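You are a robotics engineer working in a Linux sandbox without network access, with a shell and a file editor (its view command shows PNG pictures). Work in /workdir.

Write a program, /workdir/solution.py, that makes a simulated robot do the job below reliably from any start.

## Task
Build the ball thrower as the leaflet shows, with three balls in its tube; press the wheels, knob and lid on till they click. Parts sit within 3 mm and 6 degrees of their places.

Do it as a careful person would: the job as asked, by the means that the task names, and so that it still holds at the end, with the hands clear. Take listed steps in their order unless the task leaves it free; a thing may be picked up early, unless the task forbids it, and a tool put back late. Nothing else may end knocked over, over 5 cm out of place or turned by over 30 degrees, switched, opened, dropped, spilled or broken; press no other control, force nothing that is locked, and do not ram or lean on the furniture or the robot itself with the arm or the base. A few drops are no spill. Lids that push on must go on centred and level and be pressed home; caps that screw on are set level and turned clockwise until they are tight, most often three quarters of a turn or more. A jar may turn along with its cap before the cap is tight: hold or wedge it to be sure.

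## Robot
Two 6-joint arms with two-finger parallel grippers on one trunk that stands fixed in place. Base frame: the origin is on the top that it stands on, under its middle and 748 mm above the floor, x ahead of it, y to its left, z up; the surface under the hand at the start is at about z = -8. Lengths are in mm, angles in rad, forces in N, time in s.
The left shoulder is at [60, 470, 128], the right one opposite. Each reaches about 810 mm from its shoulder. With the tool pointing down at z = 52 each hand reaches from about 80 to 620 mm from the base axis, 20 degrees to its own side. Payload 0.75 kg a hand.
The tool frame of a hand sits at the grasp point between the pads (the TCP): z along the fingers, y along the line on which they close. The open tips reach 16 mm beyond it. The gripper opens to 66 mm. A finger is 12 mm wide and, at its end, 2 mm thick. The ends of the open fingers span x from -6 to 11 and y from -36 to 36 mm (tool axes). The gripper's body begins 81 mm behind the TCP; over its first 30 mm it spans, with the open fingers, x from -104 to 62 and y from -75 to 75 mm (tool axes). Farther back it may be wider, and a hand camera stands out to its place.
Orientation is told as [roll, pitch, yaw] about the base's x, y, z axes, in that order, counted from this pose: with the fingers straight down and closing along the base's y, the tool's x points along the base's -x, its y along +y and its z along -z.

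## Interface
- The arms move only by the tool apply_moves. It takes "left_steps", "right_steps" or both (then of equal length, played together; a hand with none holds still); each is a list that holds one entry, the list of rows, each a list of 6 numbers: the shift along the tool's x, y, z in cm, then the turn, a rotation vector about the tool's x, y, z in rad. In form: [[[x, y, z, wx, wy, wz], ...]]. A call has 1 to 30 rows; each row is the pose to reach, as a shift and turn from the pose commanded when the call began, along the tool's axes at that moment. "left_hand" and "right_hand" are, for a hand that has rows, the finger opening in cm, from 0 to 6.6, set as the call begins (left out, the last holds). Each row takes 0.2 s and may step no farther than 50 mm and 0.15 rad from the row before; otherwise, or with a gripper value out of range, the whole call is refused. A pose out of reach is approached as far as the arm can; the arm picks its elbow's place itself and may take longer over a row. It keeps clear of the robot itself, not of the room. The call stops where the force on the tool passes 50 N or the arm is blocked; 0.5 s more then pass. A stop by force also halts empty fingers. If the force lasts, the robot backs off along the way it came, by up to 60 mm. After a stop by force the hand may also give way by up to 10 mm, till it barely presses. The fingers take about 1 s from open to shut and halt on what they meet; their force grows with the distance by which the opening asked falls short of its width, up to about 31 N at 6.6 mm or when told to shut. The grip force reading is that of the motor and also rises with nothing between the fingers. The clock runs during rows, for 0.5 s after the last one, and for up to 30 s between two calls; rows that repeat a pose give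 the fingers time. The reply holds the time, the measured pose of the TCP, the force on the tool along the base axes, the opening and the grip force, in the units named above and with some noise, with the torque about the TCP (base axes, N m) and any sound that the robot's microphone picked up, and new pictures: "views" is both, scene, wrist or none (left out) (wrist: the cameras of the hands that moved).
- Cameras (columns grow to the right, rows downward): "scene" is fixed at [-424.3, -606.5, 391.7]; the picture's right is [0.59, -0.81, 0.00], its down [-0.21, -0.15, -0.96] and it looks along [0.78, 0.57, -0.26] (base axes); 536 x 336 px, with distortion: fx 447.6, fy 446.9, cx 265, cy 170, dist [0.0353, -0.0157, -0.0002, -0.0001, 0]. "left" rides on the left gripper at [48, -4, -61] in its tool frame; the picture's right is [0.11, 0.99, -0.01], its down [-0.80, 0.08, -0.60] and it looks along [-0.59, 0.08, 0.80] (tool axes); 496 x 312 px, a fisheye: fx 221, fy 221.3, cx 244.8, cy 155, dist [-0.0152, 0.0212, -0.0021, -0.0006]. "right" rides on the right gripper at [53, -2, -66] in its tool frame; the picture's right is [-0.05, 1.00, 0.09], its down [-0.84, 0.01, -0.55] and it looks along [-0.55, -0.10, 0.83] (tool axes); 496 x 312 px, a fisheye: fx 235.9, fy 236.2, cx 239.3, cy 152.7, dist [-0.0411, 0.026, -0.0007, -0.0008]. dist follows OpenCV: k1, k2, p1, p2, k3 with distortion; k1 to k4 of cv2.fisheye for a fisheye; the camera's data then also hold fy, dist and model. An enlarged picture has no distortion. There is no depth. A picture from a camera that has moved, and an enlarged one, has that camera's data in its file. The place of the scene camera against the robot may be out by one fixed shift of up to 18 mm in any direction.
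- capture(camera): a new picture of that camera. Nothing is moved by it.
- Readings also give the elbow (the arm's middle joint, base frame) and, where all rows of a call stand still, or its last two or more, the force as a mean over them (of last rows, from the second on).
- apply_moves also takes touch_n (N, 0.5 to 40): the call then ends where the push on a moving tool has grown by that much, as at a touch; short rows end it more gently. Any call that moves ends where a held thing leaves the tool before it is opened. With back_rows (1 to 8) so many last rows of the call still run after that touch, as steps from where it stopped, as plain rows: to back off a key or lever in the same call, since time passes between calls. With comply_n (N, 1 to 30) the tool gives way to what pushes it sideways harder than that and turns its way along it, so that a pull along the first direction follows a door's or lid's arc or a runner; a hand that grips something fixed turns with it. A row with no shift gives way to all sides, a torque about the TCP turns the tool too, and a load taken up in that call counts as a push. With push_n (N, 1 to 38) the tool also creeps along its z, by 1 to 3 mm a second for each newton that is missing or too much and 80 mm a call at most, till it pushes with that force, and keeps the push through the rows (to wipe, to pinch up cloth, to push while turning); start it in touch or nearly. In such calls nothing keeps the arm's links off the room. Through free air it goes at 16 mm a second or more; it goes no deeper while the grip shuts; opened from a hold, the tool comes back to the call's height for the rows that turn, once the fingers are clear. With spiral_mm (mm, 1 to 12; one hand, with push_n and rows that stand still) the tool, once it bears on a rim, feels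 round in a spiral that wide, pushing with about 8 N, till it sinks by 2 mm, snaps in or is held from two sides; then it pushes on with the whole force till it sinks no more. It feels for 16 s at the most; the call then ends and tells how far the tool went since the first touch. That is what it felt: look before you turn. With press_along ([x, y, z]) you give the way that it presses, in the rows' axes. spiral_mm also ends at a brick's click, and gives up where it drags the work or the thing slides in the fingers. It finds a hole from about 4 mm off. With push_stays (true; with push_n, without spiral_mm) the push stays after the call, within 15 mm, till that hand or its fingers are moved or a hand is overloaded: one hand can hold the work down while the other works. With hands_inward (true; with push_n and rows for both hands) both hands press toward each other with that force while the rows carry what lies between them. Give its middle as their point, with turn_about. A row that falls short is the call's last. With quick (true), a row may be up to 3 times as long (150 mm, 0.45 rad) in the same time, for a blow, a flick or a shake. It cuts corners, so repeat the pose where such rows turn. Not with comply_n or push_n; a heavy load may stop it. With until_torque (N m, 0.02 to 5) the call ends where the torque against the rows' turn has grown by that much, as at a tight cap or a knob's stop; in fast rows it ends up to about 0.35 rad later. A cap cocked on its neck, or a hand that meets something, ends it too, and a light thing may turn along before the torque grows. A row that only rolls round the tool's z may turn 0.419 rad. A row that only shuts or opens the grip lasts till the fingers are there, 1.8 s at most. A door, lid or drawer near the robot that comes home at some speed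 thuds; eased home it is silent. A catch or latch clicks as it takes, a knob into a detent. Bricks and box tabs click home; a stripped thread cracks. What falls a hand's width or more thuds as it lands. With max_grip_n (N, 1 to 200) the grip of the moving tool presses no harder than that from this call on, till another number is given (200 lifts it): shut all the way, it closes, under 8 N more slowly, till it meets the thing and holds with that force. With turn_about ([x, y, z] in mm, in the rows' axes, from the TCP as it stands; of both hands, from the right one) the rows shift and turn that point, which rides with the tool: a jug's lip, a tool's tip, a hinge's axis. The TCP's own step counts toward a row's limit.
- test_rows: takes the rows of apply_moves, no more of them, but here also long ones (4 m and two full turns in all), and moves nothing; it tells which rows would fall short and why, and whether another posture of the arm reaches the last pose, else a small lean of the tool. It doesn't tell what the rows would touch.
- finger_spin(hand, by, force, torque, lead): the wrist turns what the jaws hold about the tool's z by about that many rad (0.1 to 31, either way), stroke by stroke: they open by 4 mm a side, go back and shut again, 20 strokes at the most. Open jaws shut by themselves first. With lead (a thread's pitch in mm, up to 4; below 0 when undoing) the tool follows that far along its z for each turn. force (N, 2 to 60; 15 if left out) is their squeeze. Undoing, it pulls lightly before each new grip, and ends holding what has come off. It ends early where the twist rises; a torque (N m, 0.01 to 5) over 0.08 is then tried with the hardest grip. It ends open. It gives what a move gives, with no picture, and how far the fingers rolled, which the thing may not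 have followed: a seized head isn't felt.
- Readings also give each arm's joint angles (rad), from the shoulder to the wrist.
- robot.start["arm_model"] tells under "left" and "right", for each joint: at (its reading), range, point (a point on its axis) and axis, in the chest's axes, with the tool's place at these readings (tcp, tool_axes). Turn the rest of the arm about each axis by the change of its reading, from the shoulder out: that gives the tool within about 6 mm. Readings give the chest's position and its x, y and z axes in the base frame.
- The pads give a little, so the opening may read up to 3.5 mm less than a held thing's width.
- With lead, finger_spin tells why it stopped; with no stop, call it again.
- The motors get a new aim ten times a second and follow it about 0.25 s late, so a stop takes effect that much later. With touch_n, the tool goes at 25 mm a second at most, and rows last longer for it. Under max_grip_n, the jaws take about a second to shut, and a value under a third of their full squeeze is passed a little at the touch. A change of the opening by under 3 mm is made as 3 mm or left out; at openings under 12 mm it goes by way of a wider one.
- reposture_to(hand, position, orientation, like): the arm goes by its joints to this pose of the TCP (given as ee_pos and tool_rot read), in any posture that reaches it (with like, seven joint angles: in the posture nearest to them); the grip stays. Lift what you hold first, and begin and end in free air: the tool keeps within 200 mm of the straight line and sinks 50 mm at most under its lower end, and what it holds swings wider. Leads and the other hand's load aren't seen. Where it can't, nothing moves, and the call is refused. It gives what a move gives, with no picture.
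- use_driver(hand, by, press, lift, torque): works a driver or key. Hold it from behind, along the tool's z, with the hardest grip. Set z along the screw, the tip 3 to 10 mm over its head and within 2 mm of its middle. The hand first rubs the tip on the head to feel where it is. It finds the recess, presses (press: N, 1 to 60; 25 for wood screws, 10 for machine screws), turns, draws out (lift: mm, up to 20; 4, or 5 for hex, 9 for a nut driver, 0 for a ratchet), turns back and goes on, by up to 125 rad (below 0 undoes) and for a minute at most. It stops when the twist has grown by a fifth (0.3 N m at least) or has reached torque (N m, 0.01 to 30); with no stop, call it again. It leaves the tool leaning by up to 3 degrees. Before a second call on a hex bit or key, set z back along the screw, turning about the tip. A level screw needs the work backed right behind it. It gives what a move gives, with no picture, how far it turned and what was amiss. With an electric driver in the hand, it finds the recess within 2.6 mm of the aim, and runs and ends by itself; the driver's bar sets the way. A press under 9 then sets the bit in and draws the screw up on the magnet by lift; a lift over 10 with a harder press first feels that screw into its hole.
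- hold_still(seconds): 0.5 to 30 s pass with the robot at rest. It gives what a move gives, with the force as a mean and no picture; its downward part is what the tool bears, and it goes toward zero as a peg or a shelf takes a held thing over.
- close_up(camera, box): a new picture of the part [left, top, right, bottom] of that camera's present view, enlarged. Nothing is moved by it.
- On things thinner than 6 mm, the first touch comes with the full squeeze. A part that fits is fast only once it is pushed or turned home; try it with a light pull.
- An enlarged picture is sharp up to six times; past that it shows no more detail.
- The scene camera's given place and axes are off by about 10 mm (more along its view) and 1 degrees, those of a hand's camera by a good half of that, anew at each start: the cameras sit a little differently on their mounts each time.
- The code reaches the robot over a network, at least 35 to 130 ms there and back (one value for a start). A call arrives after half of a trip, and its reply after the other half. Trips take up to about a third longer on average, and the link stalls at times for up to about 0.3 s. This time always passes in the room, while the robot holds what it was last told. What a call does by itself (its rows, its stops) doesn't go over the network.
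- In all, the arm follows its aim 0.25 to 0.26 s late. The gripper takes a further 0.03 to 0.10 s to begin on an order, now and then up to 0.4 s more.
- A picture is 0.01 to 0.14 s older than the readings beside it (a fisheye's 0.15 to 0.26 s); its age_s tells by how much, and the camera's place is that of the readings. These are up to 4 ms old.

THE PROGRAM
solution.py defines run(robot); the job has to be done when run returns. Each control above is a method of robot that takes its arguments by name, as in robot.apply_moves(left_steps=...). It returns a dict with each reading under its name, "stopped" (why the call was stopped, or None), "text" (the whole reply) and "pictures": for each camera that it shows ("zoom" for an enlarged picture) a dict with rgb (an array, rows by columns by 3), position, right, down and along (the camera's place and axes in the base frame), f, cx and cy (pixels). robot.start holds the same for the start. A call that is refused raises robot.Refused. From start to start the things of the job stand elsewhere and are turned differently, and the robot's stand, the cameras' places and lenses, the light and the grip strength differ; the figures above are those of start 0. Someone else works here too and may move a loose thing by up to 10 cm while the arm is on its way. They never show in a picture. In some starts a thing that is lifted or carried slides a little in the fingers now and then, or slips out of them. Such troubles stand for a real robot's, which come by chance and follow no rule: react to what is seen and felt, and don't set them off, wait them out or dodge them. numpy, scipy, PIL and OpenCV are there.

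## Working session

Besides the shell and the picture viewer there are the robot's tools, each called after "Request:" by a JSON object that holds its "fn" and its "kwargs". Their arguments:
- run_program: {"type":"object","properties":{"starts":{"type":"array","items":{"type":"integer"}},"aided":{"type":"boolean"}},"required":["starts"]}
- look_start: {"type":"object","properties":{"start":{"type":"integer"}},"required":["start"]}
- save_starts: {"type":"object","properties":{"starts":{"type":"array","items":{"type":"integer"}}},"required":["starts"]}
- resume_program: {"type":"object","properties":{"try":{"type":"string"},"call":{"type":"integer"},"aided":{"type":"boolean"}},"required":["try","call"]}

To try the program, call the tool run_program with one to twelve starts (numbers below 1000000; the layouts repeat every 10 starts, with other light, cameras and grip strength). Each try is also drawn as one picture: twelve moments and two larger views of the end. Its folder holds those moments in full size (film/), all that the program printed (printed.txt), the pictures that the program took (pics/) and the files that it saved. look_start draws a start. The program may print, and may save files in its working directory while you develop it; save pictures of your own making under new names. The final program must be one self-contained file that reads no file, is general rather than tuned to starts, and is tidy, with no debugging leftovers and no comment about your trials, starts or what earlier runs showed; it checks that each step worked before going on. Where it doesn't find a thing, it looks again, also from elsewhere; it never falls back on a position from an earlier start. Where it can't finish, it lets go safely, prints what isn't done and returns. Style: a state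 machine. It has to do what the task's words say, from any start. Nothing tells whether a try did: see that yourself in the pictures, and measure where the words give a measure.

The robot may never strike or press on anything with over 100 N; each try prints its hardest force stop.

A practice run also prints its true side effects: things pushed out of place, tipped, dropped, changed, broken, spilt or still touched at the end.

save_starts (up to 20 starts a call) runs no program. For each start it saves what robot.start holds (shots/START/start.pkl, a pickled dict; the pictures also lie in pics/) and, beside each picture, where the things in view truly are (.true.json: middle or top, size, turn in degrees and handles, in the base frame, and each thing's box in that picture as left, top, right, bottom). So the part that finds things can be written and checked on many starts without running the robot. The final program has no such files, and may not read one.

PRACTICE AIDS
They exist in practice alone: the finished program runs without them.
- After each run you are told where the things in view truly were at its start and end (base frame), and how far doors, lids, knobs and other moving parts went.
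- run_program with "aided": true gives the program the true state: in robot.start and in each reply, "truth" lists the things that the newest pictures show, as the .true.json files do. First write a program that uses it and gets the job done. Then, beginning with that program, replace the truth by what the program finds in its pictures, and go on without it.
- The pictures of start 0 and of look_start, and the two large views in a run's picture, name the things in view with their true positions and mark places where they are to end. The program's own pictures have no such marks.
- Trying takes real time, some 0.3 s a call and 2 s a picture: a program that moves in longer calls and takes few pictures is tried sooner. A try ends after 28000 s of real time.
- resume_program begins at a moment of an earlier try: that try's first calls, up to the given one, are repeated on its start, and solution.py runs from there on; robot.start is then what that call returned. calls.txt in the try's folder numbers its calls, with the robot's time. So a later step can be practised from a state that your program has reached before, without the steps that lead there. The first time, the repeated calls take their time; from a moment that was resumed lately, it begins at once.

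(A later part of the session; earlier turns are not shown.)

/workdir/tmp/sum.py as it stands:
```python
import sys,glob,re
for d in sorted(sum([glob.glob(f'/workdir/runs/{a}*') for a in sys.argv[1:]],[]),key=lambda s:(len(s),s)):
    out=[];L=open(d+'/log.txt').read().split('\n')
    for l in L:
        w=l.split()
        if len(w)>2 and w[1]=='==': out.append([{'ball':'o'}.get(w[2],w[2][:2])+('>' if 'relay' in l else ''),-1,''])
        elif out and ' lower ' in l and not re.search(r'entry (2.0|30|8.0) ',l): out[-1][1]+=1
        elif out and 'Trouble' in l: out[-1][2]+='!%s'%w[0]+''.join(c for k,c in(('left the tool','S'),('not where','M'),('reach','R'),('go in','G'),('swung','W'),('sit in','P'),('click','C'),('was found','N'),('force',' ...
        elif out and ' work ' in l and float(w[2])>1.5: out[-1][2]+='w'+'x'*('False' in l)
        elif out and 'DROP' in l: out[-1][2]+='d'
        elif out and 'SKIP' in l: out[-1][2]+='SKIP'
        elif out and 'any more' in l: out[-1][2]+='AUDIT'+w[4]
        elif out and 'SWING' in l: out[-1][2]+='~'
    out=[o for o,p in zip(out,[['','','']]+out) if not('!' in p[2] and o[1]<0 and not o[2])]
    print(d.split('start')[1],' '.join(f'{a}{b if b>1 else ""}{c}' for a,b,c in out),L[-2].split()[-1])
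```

Request:
{"fn": "run_program", "kwargs": {"starts": [95,92,55,46,84,99,89,90], "aided": true}}

```text
start 95: the program ran to its end; ended at 2783 s after 2091 calls; force stops 0; side effects: none; picture: runs/040_start95/film.png
truly, at the start (base frame, mm): thrower base middle [368.0, 1.0, 54.0], turned -91.0 degrees; white ball chute middle [100.0, 135.0, 14.0], turned -93.0 degrees; wheel motor middle [199.0, -110.0, 24.0], turned -79.0 degrees; wheel motor middle [129.0, -229.0, 24.0], turned -112.0 degrees; orange ramp middle [163.0, 358.0, 21.0], turned 165.0 degrees; red wheel guard middle [405.0, -261.0, 36.0], turned -13.0 degrees; battery pack middle [262.0, -256.0, 20.0], turned 8.0 degrees; clear feed tube middle [259.0, 337.0, 56.0], turned -113.0 degrees; yellow practice ball middle [488.0, 315.0, 23.0], turned -109.0 degrees; yellow practice ball middle [465.0, 247.0, 23.0], turned -109.0 degrees; yellow practice ball middle [442.0, 179.0, 23.0], turned -50.0 degrees; green throwing wheel middle [152.0, -177.0, 4.0], turned -74.0 degrees; green throwing wheel middle [326.0, -193.0, 4.0], turned -65.0 degrees; white speed knob middle [184.0, 129.0, 5.0], turned -68.0 degrees; blue tube lid middle [323.0, 317.0, 4.0], turned -131.0 degrees; ball holder middle [465.0, 247.0, 2.0], turned -109.0 degrees
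truly, at the end (base frame, mm): thrower base middle [368.0, 1.0, 54.0], turned -91.0 degrees; white ball chute middle [369.0, -7.0, 42.0], turned -91.0 degrees; wheel motor middle [324.0, -35.0, 51.0], turned -155.0 degrees; wheel motor middle [412.0, -36.0, 51.0], turned 171.0 degrees; orange ramp middle [367.0, -93.0, 49.0], turned -91.0 degrees; red wheel guard middle [367.0, -36.0, 64.0], turned -91.0 degrees; battery pack middle [305.0, 86.0, 48.0], turned 89.0 degrees; clear feed tube middle [370.0, 83.0, 156.0], turned -128.0 degrees; yellow practice ball middle [369.0, 82.0, 188.0], turned -133.0 degrees; yellow practice ball middle [371.0, 83.0, 151.0], turned -114.0 degrees; yellow practice ball middle [369.0, 83.0, 114.0], turned -58.0 degrees; green throwing wheel middle [412.0, -36.0, 73.0], turned -103.0 degrees; green throwing wheel middle [324.0, -35.0, 73.0], turned -65.0 degrees; white speed knob middle [306.0, 21.0, 37.0], turned -83.0 degrees; blue tube lid middle [370.0, 83.0, 212.0], turned 169.0 degrees; ball holder middle [463.0, 248.0, 2.0], turned -109.0 degrees
Trouble: the chute is not where it was
Trouble: the right arm stopped: stopped in row 2 (right hand): the held thing left the tool; the commanded pose is now the measured one
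Trouble: no guard was found
The ball thrower is built.

start 92: the program ran to its end; ended at 1496 s after 1153 calls; force stops 0; side effects: none; picture: runs/040_start92/film.png
truly, at the start (base frame, mm): thrower base middle [319.0, 36.0, 58.0], turned -95.0 degrees; white ball chute middle [118.0, 221.0, 16.0], turned -92.0 degrees; wheel motor middle [271.0, 410.0, 26.0], turned -74.0 degrees; wheel motor middle [194.0, -258.0, 26.0], turned -91.0 degrees; orange ramp middle [316.0, -275.0, 23.0], turned -106.0 degrees; red wheel guard middle [427.0, -271.0, 39.0], turned 15.0 degrees; battery pack middle [192.0, -167.0, 22.0], turned -68.0 degrees; clear feed tube middle [357.0, 355.0, 59.0], turned -119.0 degrees; yellow practice ball middle [476.0, 339.0, 26.0], turned 75.0 degrees; yellow practice ball middle [465.0, 271.0, 26.0], turned -99.0 degrees; yellow practice ball middle [454.0, 204.0, 26.0], turned -149.0 degrees; green throwing wheel middle [260.0, -203.0, 6.0], turned -106.0 degrees; green throwing wheel middle [339.0, -218.0, 6.0], turned -106.0 degrees; white speed knob middle [252.0, 221.0, 7.0], turned -112.0 degrees; blue tube lid middle [314.0, 273.0, 6.0], turned -70.0 degrees; ball holder middle [465.0, 271.0, 4.0], turned -99.0 degrees
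truly, at the end (base frame, mm): thrower base middle [319.0, 36.0, 58.0], turned -95.0 degrees; white ball chute middle [318.0, 26.0, 45.0], turned -95.0 degrees; wheel motor middle [272.0, 2.0, 55.0], turned -2.0 degrees; wheel motor middle [360.0, -7.0, 55.0], turned -156.0 degrees; orange ramp middle [311.0, -61.0, 52.0], turned -95.0 degrees; red wheel guard middle [316.0, -2.0, 68.0], turned -95.0 degrees; battery pack middle [261.0, 126.0, 51.0], turned 85.0 degrees; clear feed tube middle [327.0, 119.0, 162.0], turned -154.0 degrees; yellow practice ball middle [328.0, 119.0, 119.0], turned -167.0 degrees; yellow practice ball middle [326.0, 120.0, 157.0], turned -118.0 degrees; yellow practice ball middle [326.0, 120.0, 196.0], turned -168.0 degrees; green throwing wheel middle [360.0, -7.0, 77.0], turned -66.0 degrees; green throwing wheel middle [272.0, 2.0, 77.0], turned -142.0 degrees; white speed knob middle [256.0, 60.0, 40.0], turned -102.0 degrees; blue tube lid middle [327.0, 119.0, 220.0], turned -91.0 degrees; ball holder middle [464.0, 268.0, 4.0], turned -99.0 degrees
The ball thrower is built.

start 55: the program ran to its end; ended at 1768 s after 1444 calls; force stops 0; side effects: none; picture: runs/040_start55/film.png
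truly, at the start (base frame, mm): thrower base middle [368.0, 1.0, 54.0], turned -91.0 degrees; white ball chute middle [100.0, 135.0, 14.0], turned -93.0 degrees; wheel motor middle [199.0, -110.0, 24.0], turned -79.0 degrees; wheel motor middle [129.0, -229.0, 24.0], turned -112.0 degrees; orange ramp middle [163.0, 358.0, 21.0], turned 165.0 degrees; red wheel guard middle [405.0, -261.0, 36.0], turned -13.0 degrees; battery pack middle [262.0, -256.0, 20.0], turned 8.0 degrees; clear feed tube middle [259.0, 337.0, 56.0], turned -113.0 degrees; yellow practice ball middle [488.0, 315.0, 23.0], turned -109.0 degrees; yellow practice ball middle [465.0, 247.0, 23.0], turned -109.0 degrees; yellow practice ball middle [442.0, 179.0, 23.0], turned -50.0 degrees; green throwing wheel middle [152.0, -177.0, 4.0], turned -74.0 degrees; green throwing wheel middle [326.0, -193.0, 4.0], turned -65.0 degrees; white speed knob middle [184.0, 129.0, 5.0], turned -68.0 degrees; blue tube lid middle [323.0, 317.0, 4.0], turned -131.0 degrees; leaflet middle [593.0, -53.0, 136.0], turned -92.0 degrees
truly, at the end (base frame, mm): thrower base middle [368.0, 1.0, 54.0], turned -91.0 degrees; white ball chute middle [368.0, -7.0, 42.0], turned -91.0 degrees; wheel motor middle [324.0, -35.0, 51.0], turned -154.0 degrees; wheel motor middle [411.0, -36.0, 51.0], turned 172.0 degrees; orange ramp middle [367.0, -93.0, 49.0], turned -91.0 degrees; red wheel guard middle [368.0, -36.0, 64.0], turned -91.0 degrees; battery pack middle [305.0, 86.0, 48.0], turned 89.0 degrees; clear feed tube middle [369.0, 83.0, 156.0], turned -128.0 degrees; yellow practice ball middle [368.0, 82.0, 114.0], turned 57.0 degrees; yellow practice ball middle [368.0, 83.0, 188.0], turned -95.0 degrees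; yellow practice ball middle [370.0, 84.0, 151.0], turned -70.0 degrees; green throwing wheel middle [411.0, -36.0, 73.0], turned -104.0 degrees; green throwing wheel middle [324.0, -35.0, 73.0], turned -81.0 degrees; white speed knob middle [306.0, 21.0, 37.0], turned -83.0 degrees; blue tube lid middle [369.0, 83.0, 212.0], turned -144.0 degrees; ball holder middle [463.0, 246.0, 2.0], turned -109.0 degrees
Trouble: the lid is not where it was
The ball thrower is built.

start 46: the program ran to its end; ended at 1925 s after 1190 calls; force stops 0; side effects: none; picture: runs/040_start46/film.png
truly, at the start (base frame, mm): thrower base middle [259.0, 22.0, 58.0], turned -89.0 degrees; white ball chute middle [186.0, 290.0, 16.0], turned -85.0 degrees; wheel motor middle [199.0, -140.0, 27.0], turned -118.0 degrees; wheel motor middle [66.0, -117.0, 27.0], turned -143.0 degrees; orange ramp middle [355.0, -255.0, 24.0], turned -70.0 degrees; red wheel guard middle [493.0, -188.0, 39.0], turned -40.0 degrees; battery pack middle [228.0, 399.0, 23.0], turned -60.0 degrees; clear feed tube middle [291.0, 381.0, 60.0], turned -72.0 degrees; yellow practice ball middle [400.0, 407.0, 27.0], turned -98.0 degrees; yellow practice ball middle [389.0, 334.0, 27.0], turned 172.0 degrees; yellow practice ball middle [379.0, 261.0, 27.0], turned -65.0 degrees; green throwing wheel middle [270.0, -173.0, 6.0], turned -111.0 degrees; green throwing wheel middle [360.0, -190.0, 6.0], turned -107.0 degrees; white speed knob middle [286.0, 225.0, 7.0], turned -102.0 degrees; blue tube lid middle [264.0, 295.0, 7.0], turned -95.0 degrees; ball holder middle [389.0, 334.0, 4.0], turned -98.0 degrees
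truly, at the end (base frame, mm): thrower base middle [259.0, 22.0, 58.0], turned -89.0 degrees; white ball chute middle [259.0, 13.0, 45.0], turned -89.0 degrees; wheel motor middle [253.0, -127.0, 14.0], turned -78.0 degrees; wheel motor middle [304.0, -16.0, 55.0], turned 128.0 degrees; orange ramp middle [355.0, -256.0, 24.0], turned -69.0 degrees; red wheel guard middle [493.0, -188.0, 39.0], turned -40.0 degrees; battery pack middle [228.0, 399.0, 23.0], turned -60.0 degrees; clear feed tube middle [291.0, 381.0, 60.0], turned -72.0 degrees; yellow practice ball middle [400.0, 407.0, 27.0], turned -98.0 degrees; yellow practice ball middle [389.0, 334.0, 27.0], turned 172.0 degrees; yellow practice ball middle [379.0, 261.0, 27.0], turned -65.0 degrees; green throwing wheel middle [318.0, -224.0, 6.0], turned -164.0 degrees; green throwing wheel middle [361.0, -190.0, 6.0], turned -107.0 degrees; white speed knob middle [286.0, 225.0, 7.0], turned -102.0 degrees; blue tube lid middle [264.0, 295.0, 7.0], turned -95.0 degrees; ball holder middle [389.0, 334.0, 4.0], turned -98.0 degrees
Trouble: the right arm stopped: stopped in row 5 (right hand): the held thing left the tool; the commanded pose is now the measured one
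Trouble: there is no way to bring the motor to its place
Trouble: there is no way to bring the motor to its place
Trouble: there is no way to bring the motor to its place
Trouble: the fingers did not get round the motor
Trouble: there is no way to bring the motor to its place
Trouble: there is no way to bring the motor to its place
Not done: motor, wheel, wheel, ramp, guard, knob, battery, tube, ball, ball, ball, lid

start 84: the program ran to its end; ended at 1642 s after 1259 calls; force stops 0; side effects: none; picture: runs/040_start84/film.png
truly, at the start (base frame, mm): thrower base middle [374.0, 82.0, 57.0], turned -84.0 degrees; white ball chute middle [267.0, 309.0, 14.0], turned -99.0 degrees; wheel motor middle [165.0, -57.0, 24.0], turned -66.0 degrees; wheel motor middle [356.0, -214.0, 24.0], turned -66.0 degrees; orange ramp middle [162.0, 345.0, 21.0], turned -169.0 degrees; red wheel guard middle [485.0, -167.0, 38.0], turned 23.0 degrees; battery pack middle [433.0, -218.0, 20.0], turned -6.0 degrees; clear feed tube middle [271.0, 449.0, 59.0], turned -108.0 degrees; yellow practice ball middle [457.0, 481.0, 23.0], turned 22.0 degrees; yellow practice ball middle [440.0, 408.0, 23.0], turned 51.0 degrees; yellow practice ball middle [423.0, 335.0, 23.0], turned -69.0 degrees; green throwing wheel middle [295.0, -122.0, 3.0], turned -83.0 degrees; green throwing wheel middle [370.0, -120.0, 3.0], turned -83.0 degrees; white speed knob middle [343.0, 361.0, 4.0], turned -82.0 degrees; blue tube lid middle [357.0, 284.0, 3.0], turned -102.0 degrees; leaflet middle [635.0, 88.0, 118.0], turned -83.0 degrees
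truly, at the end (base frame, mm): thrower base middle [374.0, 82.0, 57.0], turned -84.0 degrees; white ball chute middle [375.0, 72.0, 44.0], turned -84.0 degrees; wheel motor middle [425.0, 47.0, 54.0], turned 12.0 degrees; wheel motor middle [331.0, 38.0, 54.0], turned -60.0 degrees; orange ramp middle [384.0, -21.0, 51.0], turned -84.0 degrees; red wheel guard middle [378.0, 42.0, 68.0], turned -85.0 degrees; battery pack middle [294.0, 165.0, 50.0], turned 96.0 degrees; clear feed tube middle [365.0, 170.0, 168.0], turned -147.0 degrees; yellow practice ball middle [364.0, 169.0, 163.0], turned -12.0 degrees; yellow practice ball middle [366.0, 170.0, 123.0], turned 41.0 degrees; yellow practice ball middle [366.0, 169.0, 203.0], turned -62.0 degrees; green throwing wheel middle [425.0, 47.0, 78.0], turned -47.0 degrees; green throwing wheel middle [331.0, 38.0, 78.0], turned -104.0 degrees; white speed knob middle [304.0, 95.0, 38.0], turned -121.0 degrees; blue tube lid middle [365.0, 170.0, 229.0], turned -112.0 degrees; ball holder middle [439.0, 407.0, 0.0], turned -103.0 degrees
The ball thrower is built.

start 99: the program ran to its end; ended at 1653 s after 1193 calls; force stops 0; side effects: none; picture: runs/040_start99/film.png
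truly, at the start (base frame, mm): thrower base middle [316.0, 47.0, 58.0], turned -98.0 degrees; white ball chute middle [177.0, 274.0, 15.0], turned -125.0 degrees; wheel motor middle [113.0, -68.0, 25.0], turned -98.0 degrees; wheel motor middle [99.0, -159.0, 25.0], turned -67.0 degrees; orange ramp middle [328.0, -200.0, 22.0], turned -58.0 degrees; red wheel guard middle [484.0, -119.0, 39.0], turned 10.0 degrees; battery pack middle [209.0, 417.0, 21.0], turned -87.0 degrees; clear feed tube middle [301.0, 422.0, 60.0], turned -111.0 degrees; yellow practice ball middle [422.0, 424.0, 26.0], turned -51.0 degrees; yellow practice ball middle [436.0, 357.0, 26.0], turned -78.0 degrees; yellow practice ball middle [450.0, 291.0, 26.0], turned 167.0 degrees; green throwing wheel middle [246.0, -129.0, 4.0], turned -77.0 degrees; green throwing wheel middle [378.0, -147.0, 4.0], turned -108.0 degrees; white speed knob middle [234.0, 253.0, 5.0], turned -104.0 degrees; blue tube lid middle [278.0, 350.0, 5.0], turned -67.0 degrees; leaflet middle [615.0, 90.0, 128.0], turned -90.0 degrees
truly, at the end (base frame, mm): thrower base middle [316.0, 47.0, 58.0], turned -98.0 degrees; white ball chute middle [315.0, 37.0, 45.0], turned -97.0 degrees; wheel motor middle [357.0, 1.0, 55.0], turned -16.0 degrees; wheel motor middle [264.0, 14.0, 55.0], turned 30.0 degrees; orange ramp middle [303.0, -53.0, 52.0], turned -98.0 degrees; red wheel guard middle [311.0, 8.0, 69.0], turned -98.0 degrees; battery pack middle [259.0, 144.0, 51.0], turned -98.0 degrees; clear feed tube middle [328.0, 133.0, 167.0], turned -148.0 degrees; yellow practice ball middle [327.0, 133.0, 202.0], turned -101.0 degrees; yellow practice ball middle [329.0, 134.0, 162.0], turned -102.0 degrees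; yellow practice ball middle [327.0, 134.0, 123.0], turned 145.0 degrees; green throwing wheel middle [357.0, 1.0, 78.0], turned -146.0 degrees; green throwing wheel middle [264.0, 14.0, 78.0], turned -160.0 degrees; white speed knob middle [252.0, 75.0, 39.0], turned -111.0 degrees; blue tube lid middle [328.0, 133.0, 228.0], turned -150.0 degrees; ball holder middle [436.0, 358.0, 2.0], turned -78.0 degrees
Trouble: the fingers did not get round the battery
The ball thrower is built.

start 89: the program ran to its end; ended at 1968 s after 1537 calls; force stops 0; side effects: none; picture: runs/040_start89/film.png
truly, at the start (base frame, mm): thrower base middle [316.0, 47.0, 58.0], turned -98.0 degrees; white ball chute middle [177.0, 274.0, 15.0], turned -125.0 degrees; wheel motor middle [113.0, -68.0, 25.0], turned -98.0 degrees; wheel motor middle [99.0, -159.0, 25.0], turned -67.0 degrees; orange ramp middle [328.0, -200.0, 22.0], turned -58.0 degrees; red wheel guard middle [484.0, -119.0, 39.0], turned 10.0 degrees; battery pack middle [209.0, 417.0, 21.0], turned -87.0 degrees; clear feed tube middle [301.0, 422.0, 60.0], turned -111.0 degrees; yellow practice ball middle [422.0, 424.0, 26.0], turned -51.0 degrees; yellow practice ball middle [436.0, 357.0, 26.0], turned -78.0 degrees; yellow practice ball middle [450.0, 291.0, 26.0], turned 167.0 degrees; green throwing wheel middle [246.0, -129.0, 4.0], turned -77.0 degrees; green throwing wheel middle [378.0, -147.0, 4.0], turned -108.0 degrees; white speed knob middle [234.0, 253.0, 5.0], turned -104.0 degrees; blue tube lid middle [278.0, 350.0, 5.0], turned -67.0 degrees; ball holder middle [436.0, 357.0, 2.0], turned -78.0 degrees
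truly, at the end (base frame, mm): thrower base middle [316.0, 47.0, 58.0], turned -98.0 degrees; white ball chute middle [315.0, 36.0, 45.0], turned -98.0 degrees; wheel motor middle [357.0, 2.0, 55.0], turned -16.0 degrees; wheel motor middle [264.0, 14.0, 55.0], turned 30.0 degrees; orange ramp middle [303.0, -53.0, 52.0], turned -98.0 degrees; red wheel guard middle [310.0, 7.0, 69.0], turned -98.0 degrees; battery pack middle [259.0, 145.0, 51.0], turned -98.0 degrees; clear feed tube middle [328.0, 133.0, 167.0], turned -150.0 degrees; yellow practice ball middle [327.0, 132.0, 202.0], turned -106.0 degrees; yellow practice ball middle [328.0, 135.0, 162.0], turned -97.0 degrees; yellow practice ball middle [327.0, 132.0, 123.0], turned 144.0 degrees; green throwing wheel middle [357.0, 2.0, 78.0], turned -145.0 degrees; green throwing wheel middle [264.0, 14.0, 78.0], turned -176.0 degrees; white speed knob middle [251.0, 75.0, 39.0], turned -112.0 degrees; blue tube lid middle [328.0, 133.0, 228.0], turned -151.0 degrees; ball holder middle [434.0, 358.0, 2.0], turned -78.0 degrees
Trouble: the chute does not go in
The ball thrower is built.

start 90: the program ran to its end; ended at 2402 s after 2149 calls; force stops 0; side effects: none; picture: runs/040_start90/film.png
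truly, at the start (base frame, mm): thrower base middle [305.0, 43.0, 60.0], turned -91.0 degrees; white ball chute middle [82.0, 229.0, 13.0], turned -42.0 degrees; wheel motor middle [155.0, -180.0, 24.0], turned -113.0 degrees; wheel motor middle [172.0, -280.0, 24.0], turned -99.0 degrees; orange ramp middle [189.0, 434.0, 21.0], turned 17.0 degrees; red wheel guard middle [493.0, -216.0, 39.0], turned -19.0 degrees; battery pack middle [387.0, -252.0, 20.0], turned -168.0 degrees; clear feed tube middle [263.0, 400.0, 62.0], turned -96.0 degrees; yellow practice ball middle [414.0, 379.0, 22.0], turned 27.0 degrees; yellow practice ball middle [405.0, 338.0, 24.0], turned 119.0 degrees; yellow practice ball middle [382.0, 274.0, 24.0], turned -115.0 degrees; green throwing wheel middle [273.0, -229.0, 2.0], turned -109.0 degrees; green throwing wheel middle [392.0, -186.0, 2.0], turned -106.0 degrees; white speed knob middle [171.0, 237.0, 3.0], turned -53.0 degrees; blue tube lid middle [247.0, 286.0, 2.0], turned -75.0 degrees; leaflet middle [563.0, 123.0, 117.0], turned -96.0 degrees
truly, at the end (base frame, mm): thrower base middle [305.0, 43.0, 60.0], turned -91.0 degrees; white ball chute middle [305.0, 33.0, 45.0], turned -91.0 degrees; wheel motor middle [254.0, 1.0, 56.0], turned -9.0 degrees; wheel motor middle [354.0, -1.0, 56.0], turned -160.0 degrees; orange ramp middle [303.0, -66.0, 53.0], turned -91.0 degrees; red wheel guard middle [304.0, 0.0, 71.0], turned 89.0 degrees; battery pack middle [232.0, 141.0, 52.0], turned 89.0 degrees; clear feed tube middle [308.0, 136.0, 177.0], turned -142.0 degrees; yellow practice ball middle [309.0, 135.0, 214.0], turned -27.0 degrees; yellow practice ball middle [309.0, 135.0, 129.0], turned 152.0 degrees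; yellow practice ball middle [307.0, 137.0, 171.0], turned -135.0 degrees; green throwing wheel middle [354.0, -1.0, 81.0], turned -95.0 degrees; green throwing wheel middle [254.0, 1.0, 81.0], turned 164.0 degrees; white speed knob middle [233.0, 66.0, 39.0], turned 51.0 degrees; blue tube lid middle [308.0, 136.0, 242.0], turned -137.0 degrees; ball holder middle [403.0, 337.0, -1.0], turned -110.0 degrees
Trouble: the chute is not where it was
Trouble: the ball is not where it was
The ball thrower is built.
```

```bash
cd /workdir; python3 tmp/sum.py 040; grep -h -E "cradle|HOLDBALL|SEATED ball" runs/040_start{95,84,90}/log.txt | cut -c1-90 | head -70
```

```text
46 ch mo2 mo!244S!409!508!608 mo>!738!837!1184 1870
55 ch mo mo wh2 wh ra> ra> ra gu kn ba tu o o o li!1227M li 1263
84 ch mo mo wh wh ra> ra gu2 kn3 ba> ba~ tu o o o li 1173
89 ch37~~wx~~~wxwx!422G ch mo mo wh2 wh ra2 gu4 kn ba2 tu o o o li 1493
90 ch!82M ch mo mo wh wh tu> ra> ra gu5 knw ba> ba> ba> ba2 tu o o o!1879M o li 1701
92 ch mo mo wh wh ra gu kn ba> ba tu o o o li 1102
95 ch!83M ch mo mo wh wh ra> ra> ra gu32wxwxwxwxwxwxwxwx!1255S!1347N gu> gu kn ba2 tu o o o li 2292
99 ch mo mo2 wh wh ra2 gu kn ba!656 ba3 tu o o o li 1214
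1783   cradle 35.4 34.9 F .3
1785   HOLDBALL grasp True [2.0 -.1 -2.8] [1.6 -.9 -2.8]
1790   HOLDBALL grasp True [2.0 -.0 -.2] [.6 -1.3 -.2]
1797   HOLDBALL seat True [2.0 -.0 -.2] [.8 -2.5 -.3]
1802   HOLDBALL seat True [2.0 -.0 -.2] [1.6 -2.4 -.2]
1813  SEATED ball tool [-.8 .3 -.1] base [.3 .7 .3] [2.9 -.1 -2.4]
1847   cradle 35.4 35.3 F .9
1849   HOLDBALL grasp True [.8 .8 -4.0] [-.9 .2 -4.6]
1854   HOLDBALL grasp True [.6 -.0 .1] [-.5 -1.9 -.6]
1861   HOLDBALL seat True [.5 -.0 .1] [.8 -2.5 .3]
1866   HOLDBALL seat True [.6 -.0 .1] [.6 -2.3 -.2]
1877  SEATED ball tool [-.2 -.1 -.7] base [.1 -.1 .8] [2.6 -.4 -.4]
1910   cradle 35.4 35.3 F .6
1912   HOLDBALL grasp True [1.3 -.8 -3.8] [-.9 -2.5 -4.7]
1917   HOLDBALL grasp True [1.2 -.0 .1] [-.6 -2.1 -.4]
1926   HOLDBALL seat True [1.1 .0 .2] [.8 -2.6 .3]
1931   HOLDBALL seat True [1.2 -.0 .1] [.9 -2.3 -.2]
1942  SEATED ball tool [-.5 -.3 -.4] base [.4 .1 .5] [3.1 .2 -2.7]
947   cradle 38.6 38.9 F .1
949   HOLDBALL grasp True [3.2 .7 -4.2] [4.1 4.2 -6.7]
954   HOLDBALL grasp True [2.1 -.2 .2] [3.5 2.6 -2.7]
962   HOLDBALL seat True [2.2 -.2 .2] [2.8 1.9 -1.8]
967   HOLDBALL seat True [2.2 -.2 .2] [3.1 2.1 -2.1]
978  SEATED ball tool [.4 .1 -1.9] base [-.5 -.4 1.8] [-.5 1.8 .9]
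1012   cradle 38.6 38.9 F .0
1014   HOLDBALL grasp True [1.5 .8 -5.1] [2.2 3.5 -7.8]
1019   HOLDBALL grasp True [.0 -.2 .3] [1.4 2.7 -3.3]
1027   HOLDBALL seat True [.0 -.2 .3] [.9 1.4 -1.0]
1032   HOLDBALL seat True [.0 -.2 .3] [1.3 1.6 -1.8]
1043  SEATED ball tool [-.3 -.1 -1.6] base [.1 .0 1.7] [-3.7 -3.8 -2.5]
1077   cradle 38.6 38.9 F .1
1079   HOLDBALL grasp True [1.9 .1 -5.5] [2.0 3.5 -7.6]
1084   HOLDBALL grasp True [3.5 -.2 .4] [3.5 2.4 -2.1]
1091   HOLDBALL seat True [3.6 -.2 .4] [4.6 .8 -1.4]
1096   HOLDBALL seat True [3.5 -.2 .4] [4.2 1.0 -1.5]
1107  SEATED ball tool [-.1 -.4 -1.5] base [.2 -.4 1.5] [1.0 .4 -2.3]
1771   cradle 40.9 40.9 F .1
1773   HOLDBALL grasp True [.4 .9 -3.6] [3.2 4.1 -2.6]
1778   HOLDBALL grasp True [1.4 .2 -.7] [3.8 3.1 .0]
1787   HOLDBALL seat True [1.5 .2 -.7] [2.8 5.4 -.7]
1792   HOLDBALL seat True [1.4 .2 -.6] [2.2 5.5 -.9]
1804  SEATED ball tool [-1.2 -.1 1.1] base [1.3 .6 -.8] [-3.4 -3.5 -5.2]
1838   cradle 40.9 41.2 F .0
1840   HOLDBALL grasp True [1.6 .9 -3.3] [-.1 3.6 -1.7]
1845   HOLDBALL grasp True [-.1 .2 -.6] [-1.5 3.5 .8]
1852   HOLDBALL seat True [-.1 .2 -.6] [1.3 5.3 -.8]
1857   HOLDBALL seat True [-.1 .2 -.6] [.6 5.6 -.3]
1868  SEATED ball tool [.5 .4 -1.5] base [-.8 .0 1.4] [.3 .3 .2]
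1979   cradle 40.9 40.9 F .1
1981   HOLDBALL grasp True [1.7 .2 -4.7] [-1.9 1.3 -5.3]
1986   HOLDBALL grasp True [-.6 .2 -.5] [-3.6 1.4 -.3]
1995   HOLDBALL seat True [-.4 .1 -.6] [-2.8 -5.2 -.9]
2000   HOLDBALL seat True [-.3 .2 -.6] [-2.8 -5.1 -1.2]
2011  SEATED ball tool [.1 -.2 -1.8] base [-.4 .2 1.8] [.9 -.4 3.5]
```

```bash
cd /workdir && grep -v -E "  fit |SURVEY" runs/040_start46/log.txt | cut -c1-170 | sed -n 12,90p
```

```text
206   work 1.0 True above .2 [-.2 -.9 8.2]
206  SEATED motor tool [-.3 -.4 -.2] base [.4 .3 .2] [3.0 -.1 .0]
214 == motor right  lean 0.12  t 385
219   match [-1.0 1.1 -1.0 .0 -.0 -.0] 0.48
239   lower [-.7 -.3 -.5 -1.1] entry 35 F 1.3
244   TEXT seat ['stopped in row 5 (right hand): the held thing left the tool; the commanded pose is now the measured one']
244   MOVED green throwing wheel [318 -224 6.0] tilt 0 from [360 -190 6.0]
244 PRINT seat Trouble: the right arm stopped: stopped in row 5 (right hand): the held thing left the tool; the commanded pose is now the measured one
245   MOVED wheel motor [255 -129 14.0] tilt 90 from [199 -140 27]
342   crowding 12 [190 556 97]
342  IDENT motor 3 0.66 [159 561 -.2] up [1.0 -.0 -.1] propped true [-145 577 -55] 0
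346   crowding inf [161 565 7.6]
349   crowding inf [162 565 7.5]
352   crowding inf [161 565 7.5]
355   crowding inf [160 565 7.6]
358   crowding inf [163 565 7.3]
361   crowding inf [159 565 7.5]
364   crowding inf [161 565 7.5]
367   crowding inf [163 565 7.0]
370   crowding inf [160 565 7.6]
373   crowding inf [158 565 7.3]
376   crowding inf [162 565 7.3]
379   crowding inf [164 565 6.7]
382   crowding inf [159 565 7.5]
385   crowding inf [164 563 7.7]
388   crowding inf [165 563 7.2]
391   crowding inf [163 565 7.1]
394   crowding inf [163 563 8.0]
397   crowding inf [166 562 6.7]
400   crowding inf [165 563 7.3]
403   crowding inf [164 563 7.6]
406   crowding inf [157 564 7.1]
409   crowding inf [162 563 8.2]
409 plan 50.8 1
409 PRINT choose Trouble: there is no way to bring the motor to its place
505  IDENT motor 4 0.58 [256 -128 13.7] up [1.0 .0 .0]  true [1.3 1.4 -.3] 90
508 plan 58.2 2
508 PRINT choose Trouble: there is no way to bring the motor to its place
605  IDENT motor 4 0.58 [257 -128 13.8] up [1.0 -.0 .0]  true [1.6 1.4 -.2] 90
608 plan 57.1 2
608 PRINT choose Trouble: there is no way to bring the motor to its place
701  IDENT motor 4 0.57 [256 -128 13.6] up [1.0 .0 .0]  true [1.4 1.4 -.4] 90
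712 plan 46.9 2
712 == motor right relay [126 -171 15.1] lean 1.77 fallen t 1337
716   match [-.3 .7 -1.4 -.0 -.0 -6.4] 0.64
738   lower [-.2 -.2 7.8 -8.3] entry 21 F 22
738 PRINT grasp Trouble: the fingers did not get round the motor
834  IDENT motor 4 0.58 [255 -125 13.8] up [1.0 -.0 .0]  true [1.7 1.5 -.2] 90
837 plan 56.8 2
837 PRINT choose Trouble: there is no way to bring the motor to its place
934   crowding 12 [190 557 96]
934  IDENT motor 3 0.67 [161 560 -.8] up [1.0 .0 -.0] propped true [-143 576 -56] 0
938   crowding inf [167 562 6.3]
941   crowding inf [168 562 5.7]
944   crowding inf [167 562 6.4]
947   crowding inf [164 565 6.8]
950   crowding inf [162 565 7.0]
953   crowding inf [163 565 6.9]
956   crowding inf [163 565 6.9]
959   crowding inf [161 565 6.9]
962   crowding inf [165 565 6.6]
965   crowding inf [160 565 6.8]
968   crowding inf [162 565 7.0]
971   crowding inf [164 565 6.8]
974   crowding inf [161 565 7.0]
977   crowding inf [159 565 6.6]
980   crowding inf [166 564 6.3]
983   crowding inf [166 562 6.8]
986   crowding inf [160 565 6.9]
989   crowding inf [165 562 7.2]
992   crowding inf [166 562 6.7]
995   crowding inf [165 565 6.6]
998   crowding inf [165 562 7.5]
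1001   crowding inf [159 564 6.4]
1004   crowding inf [166 562 7.1]
1008   crowding inf [232 396 39]
1012   crowding inf [226 408 39]
1016   crowding inf [231 396 39]
1020   crowding inf [232 399 39]
```

View /workdir/runs/040_start46/film.png

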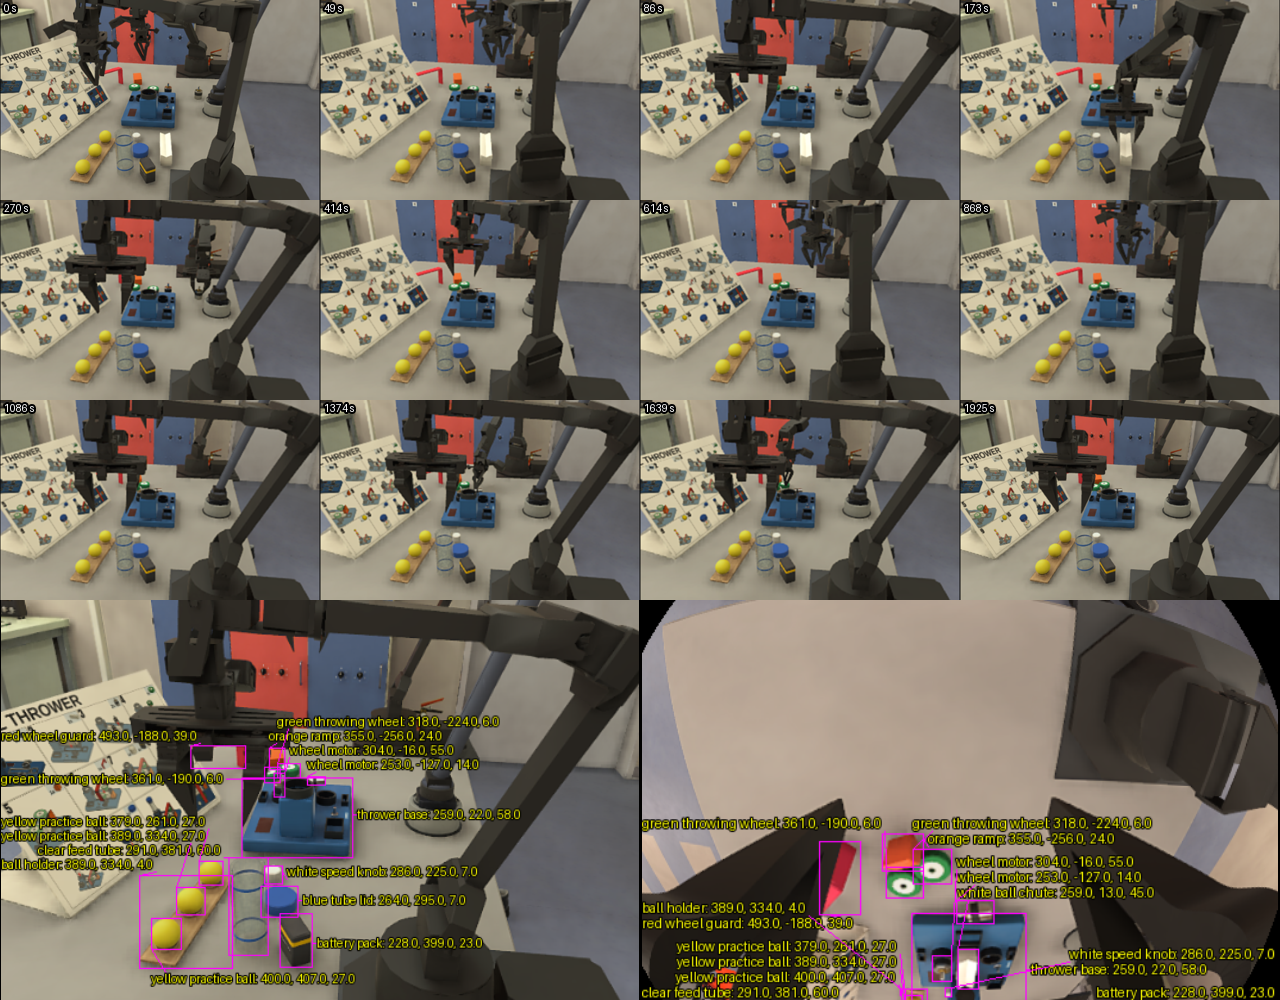

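```bash
cd /workdir && grep -v -E "SURVEY" runs/040_start89/log.txt | cut -c1-125 | sed -n 1,75p
```

```text
77 == chute left  lean 0.12  t 243
79   MOVED white ball chute [145 238 15.0] tilt 0 from [177 274 15.0]
81   match [-22 -18.7 1.4 -.0 .0 -6.1] 0.56
84   fit chute [-.2 -.1 .9] [-.1 -.8 -1.1] 0.68 102 agree 0.54
99   lower [.5 1.5 1.0 -3.8] entry 23 F .8
103   fit chute [-.0 -.3 .7] [3.5 -4.4 -1.2] 0.77 145 agree 0.37
107   fit chute [.0 -.0 -.1] [.1 .0 -.6] 0.69 131 agree 0.62
107   fit base [-.7 -.3 .0] [-3.8 -2.2 -.5] 0.87 130 
110   fit chute [.0 .0 -.0] [-.0 .0 .0] 0.70 132 agree 0.62 [-25 -2.3 -2.9] 0
110   fit base [.0 .0 .2] [-3.6 -1.9 -1.6] 0.91 136 
120   lower [.2 -1.1 9.5 -.9] entry 7.9 F 10.5
126   lower [-.1 -1.6 5.9 -1.9] entry 7.9 F 6.7
132   lower [.2 .8 3.4 -.2] entry 7.9 F 9.2
134   fit chute [.2 -.0 -1.6] [-.2 -.1 .7] 0.47 89 agree 0.57 [-25 -1.6 -2.6] 5
134   SWING [-1.9 .1 .7] [.2 -96 -.3] 0.63
134   fit base [.1 -.3 .2] [-6.3 .3 -1.9] 0.73 124 
146   fit chute [-.0 .1 -.1] [.1 -.0 .1] 0.47 89 agree 0.56 [-24 -.8 -3.4] 5
146   SWING [-1.8 .1 .8] [.2 -90 -1.0] 0.65
146   fit base [.3 .1 .3] [-5.0 .0 -.6] 0.82 124 
146   work 13.0 False above 5.3 [1.9 -1.9 7.4]
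152   lower [-.0 2.1 5.2 4.1] entry 7.9 F 12.3
156   fit chute [-.0 -.1 .3] [-.1 .0 -.3] 0.47 89 agree 0.60
156   SWING [-2.2 .2 .4] [.5 -93 -.8] 0.66
156   fit base [-.3 -.2 -.1] [-2.8 -1.4 .8] 0.88 128 
168   lower [.2 -1.0 4.7 -2.6] entry 7.9 F 13.5
174   lower [.2 -.5 4.6 1.7] entry 7.9 F 8.6
180   lower [.6 -.0 4.6 .4] entry 7.9 F 12.7
186   lower [.1 -1.5 4.6 -2.4] entry 7.9 F 13.7
190   fit chute [.0 -.0 -.0] [.0 .0 -.1] 0.50 95 agree 0.59 [-24 -.7 -.3] 5
190   fit base [.0 .1 .1] [-3.7 -1.1 .5] 0.86 124 
202   lower [.9 .1 4.9 7.4] entry 7.9 F 14.4
208   lower [.3 1.6 4.6 -.1] entry 7.9 F 14.5
214   lower [1.1 -.1 4.8 2.1] entry 7.9 F 12.8
220   lower [.6 -.5 4.7 1.0] entry 7.9 F 13.9
224   fit chute [-.0 .0 .0] [.0 -.0 .1] 0.47 89 agree 0.61 [-24 -1.9 -.9] 6
224   SWING [-2.1 .1 .4] [.5 -89 -.8] 0.72
224   fit base [-.0 -.1 .1] [-3.8 -1.3 -1.9] 0.88 127 
229   lower [-1.6 1.1 9.6 .6] entry 7.9 F 12.7
233   lower [-.6 -1.0 9.3 2.2] entry 7.9 F 5.8
239   lower [.0 -2.1 5.3 -1.8] entry 7.9 F 6.9
243   lower [-1.6 1.2 10.8 2.0] entry 7.9 F 6.4
247   fit chute [.3 .0 -1.1] [.2 -.2 -.8] 0.65 122 agree 0.61 [-24 -3.1 3.0] 3
247   fit base [-.1 .4 -.1] [-4.7 -1.3 .8] 0.88 122 
259   lower [-.3 -3.1 5.5 4.1] entry 7.9 F 7.1
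266   lower [-.2 -1.3 5.4 -7.5] entry 7.9 F 5.3
272   lower [-.1 -.5 5.6 .6] entry 7.9 F 5.6
278   lower [-.7 -.5 4.2 1.0] entry 7.9 F 6.2
280   fit chute [.2 -.1 -.9] [-.2 .1 .5] 0.44 82 agree 0.56 [-25 -2.2 -2.2] 4
280   SWING [-1.9 .0 .8] [-.6 -103 2.3] 0.66
280   fit base [.0 -.6 .2] [-3.9 -.7 -2.9] 0.81 123 
292   fit chute [.0 .0 -.0] [.1 -.0 -.0] 0.66 124 agree 0.61 [-23 -1.8 -6.9] 5
292   fit base [-.0 .1 .2] [-3.3 .7 -.1] 0.79 117 
292   work 13.0 False above 4.6 [3.1 -5.7 5.0]
296   fit chute [-.0 -.0 .1] [.1 .1 -.2] 0.73 137 agree 0.57
296   fit base [-.3 .4 .1] [-1.7 -4.6 2.2] 0.83 120 
306   lower [1.2 -.9 10.4 6.1] entry 7.9 F 9.2
312   lower [-.0 .5 3.1 -3.3] entry 7.9 F 7.6
314   fit chute [.7 -.2 -2.0] [-.2 -.2 -.2] 0.53 100 agree 0.55 [-22 -3.0 -1.7] 2
314   fit base [.0 -.2 .4] [-3.5 -1.9 -3.0] 0.73 129 
326   fit chute [-.0 .1 .1] [.1 -.0 -.1] 0.51 97 agree 0.56
326   fit base [-.0 -.2 .4] [-3.2 -.0 -1.9] 0.73 121 
326   work 13.0 False above 5.7 [4.2 -6.7 5.2]
332   lower [-1.0 -.1 5.3 -3.1] entry 7.9 F 15.3
338   lower [-.2 .6 5.4 2.6] entry 7.9 F 13.8
342   fit chute [-.0 -.0 .1] [-.1 .0 .1] 0.55 103 agree 0.61
342   fit base [-.4 .2 .2] [-3.6 -2.3 -.9] 0.78 114 
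351   lower [1.3 .0 13.8 6.5] entry 7.9 F 8.2
357   lower [-.1 -.1 5.3 -2.3] entry 7.9 F 13.8
363   lower [.1 .8 5.0 -.4] entry 7.9 F 9.7
366   lower [1.4 -1.2 13.7 5.6] entry 7.9 F 10.1
370   fit chute [.0 -.0 -.0] [.1 -.0 -.3] 0.58 108 agree 0.59
370   fit base [.1 -.1 .5] [-3.1 -.8 -2.0] 0.72 108 
382   lower [.1 -.3 5.5 -2.2] entry 7.9 F 9.5
388   lower [-.3 -.1 5.3 -1.0] entry 7.9 F 11.6
394   lower [-.4 .4 5.1 4.9] entry 7.9 F 14.1
```

```bash
cd /workdir && awk '/== guard/{f=1} f' runs/040_start95/log.txt | grep -v -E "SURVEY|fit base" | cut -c1-125 | sed -n 1,62p
```

```text
828 == guard right  lean 0.00  t 814
833   match [.9 1.1 -3.0 .0 -.0 -.5] 0.88
854   lower [-1.3 1.1 .8 -.4] entry 15.6 F .2
858   fit guard [-.3 .0 -.1] [.5 -8.2 .3] 0.86 83 agree 0.87 [1.9 2.5 -1.0] 1
862   fit guard [.0 -.0 .0] [-.1 .4 -.5] 0.90 88 agree 0.87 [1.1 -.8 .1] 2
865   fit guard [.0 -.0 .0] [-.1 .1 .0] 0.87 85 agree 0.87 [2.0 -1.3 -.7] 2
877   lower [.8 3.1 7.8 1.1] entry 9.7 F 11.6
883   lower [.2 .9 7.6 1.1] entry 9.7 F 7.6
889   lower [-.6 .2 6.9 -2.3] entry 9.7 F 6.8
895   lower [-.0 -.8 6.6 -1.9] entry 9.7 F 11.5
899   fit guard [-.0 -.1 -1.2] [-.4 -.4 -.1] 0.68 58 agree 0.87 [1.7 -4.3 -1.7] 6
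911   lower [-.2 1.3 7.6 1.9] entry 9.7 F 7.2
918   lower [.4 .8 7.8 -3.1] entry 9.7 F 7.1
928   lower [1.4 2.0 7.8 -.2] entry 9.7 F 5.3
937   lower [.8 .9 7.6 -.3] entry 9.7 F 5.3
942   fit guard [.0 .2 1.6] [.7 .1 .5] 0.64 55 agree 0.85 [2.4 -3.9 -1.2] 6
954   lower [.4 .5 5.8 -1.6] entry 9.7 F 7.7
956   fit guard [.0 -.2 -1.4] [-.6 .0 -.6] 0.66 56 agree 0.88 [1.5 -4.3 -2.6] 6
968   fit guard [-.0 .0 .0] [-.0 -.0 .1] 0.67 56 agree 0.88 [1.8 -5.3 -1.4] 6
968   work 13.0 False above 6.8 [3.9 4.8 3.5]
975   lower [.8 -.0 6.9 6.2] entry 9.7 F 6.7
981   lower [1.2 -.9 7.0 -.8] entry 9.7 F 9.5
987   lower [.7 -.7 6.8 -1.8] entry 9.7 F 5.2
992   fit guard [.0 -.2 -1.1] [-.5 .1 -.2] 0.65 55 agree 0.88 [1.6 -5.5 -1.5] 7
998   lower [1.5 2.9 7.0 -3.7] entry 9.7 F 12.8
1004   lower [-.0 .7 9.9 .2] entry 9.7 F 12.7
1010   lower [-.3 .6 9.7 1.4] entry 9.7 F 12.3
1016   lower [-.4 -.6 6.8 -.3] entry 9.7 F 11.2
1020   fit guard [.0 .0 .1] [.1 .0 .5] 0.63 53 agree 0.88 [1.5 -6.2 -2.0] 10
1032   lower [1.4 3.6 5.6 1.3] entry 9.7 F 10.6
1034   fit guard [-.0 .3 1.6] [.8 -.1 .5] 0.62 52 agree 0.87 [2.2 -7.6 -2.8] 11
1046   fit guard [-.0 -.0 -.4] [-.2 -.0 .1] 0.64 54 agree 0.86 [1.7 -8.7 -4.7] 11
1046   work 13.0 False above 4.2 [2.9 3.9 4.9]
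1052   lower [1.2 -.6 4.2 3.5] entry 9.7 F 9.0
1054   fit guard [.0 -.1 -1.0] [-.4 .1 -.3] 0.70 58 agree 0.87 [1.4 -7.8 -5.1] 12
1066   fit guard [-.0 -.0 -.3] [-.1 -.1 .6] 0.62 51 agree 0.86 [2.2 -9.1 -4.4] 13
1066   work 13.0 False above 4.3 [5.1 4.9 7.0]
1072   lower [1.4 -2.2 4.8 5.4] entry 9.7 F 11.7
1074   fit guard [.0 -.3 -2.1] [-.7 .3 -.9] 0.76 64 agree 0.88 [1.6 -8.8 -4.4] 14
1086   fit guard [-.0 .2 .6] [.8 -.1 .2] 0.71 59 agree 0.87 [1.7 -8.1 -2.9] 13
1086   work 13.0 False above 5.6 [5.2 6.5 5.5]
1091   lower [.7 -2.8 8.1 6.5] entry 9.7 F 11.6
1095   fit guard [.1 -.1 -.8] [-.3 .2 -.7] 0.87 72 agree 0.88 [1.3 -8.3 -2.9] 13
1107   lower [.5 2.3 8.3 4.9] entry 9.7 F 7.5
1113   lower [.5 .6 8.2 .7] entry 9.7 F 7.5
1119   lower [-1.0 2.4 7.5 -.2] entry 9.7 F 6.9
1125   lower [-1.1 .9 7.2 2.7] entry 9.7 F 6.7
1129   fit guard [-.1 -.2 -1.1] [-.8 -.2 1.5] 0.76 62 agree 0.87 [1.7 -10.2 -4.4] 17
1141   lower [1.4 1.8 6.1 .4] entry 9.7 F 7.8
1143   fit guard [-.0 .1 .1] [.1 -.0 -.3] 0.68 55 agree 0.87 [2.0 -10.9 -3.4] 16
1155   fit guard [-.0 .0 -.1] [-.0 .0 .3] 0.63 52 agree 0.87 [1.9 -10.6 -4.2] 15
1155   work 13.0 False above 5.4 [3.5 5.7 2.8]
1162   lower [2.4 .5 6.0 2.6] entry 9.7 F 7.2
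1164   fit guard [.0 .0 .1] [.1 -.0 .1] 0.59 49 agree 0.87 [2.1 -10.5 -3.5] 16
1176   fit guard [-.0 .0 -.3] [.1 .0 -.2] 0.69 56 agree 0.87 [1.7 -10.7 -3.7] 15
1176   work 13.0 False above 6.0 [4.8 5.0 2.8]
1183   lower [1.8 .0 6.2 5.5] entry 9.7 F 9.8
1185   fit guard [.0 -.0 -.5] [-.1 .1 -.4] 0.74 61 agree 0.87 [1.6 -9.9 -3.4] 15
1197   fit guard [-.0 .0 -.3] [.1 -.1 .1] 0.72 59 agree 0.87 [1.8 -9.7 -3.3] 15
1197   work 13.0 False above 6.6 [4.9 6.0 2.8]
1204   lower [1.2 -.8 7.2 11.7] entry 9.7 F 7.8
1209   fit guard [.1 -.0 .3] [.2 -.0 .7] 0.78 64 agree 0.86 [2.0 -10.0 -2.6] 16
```

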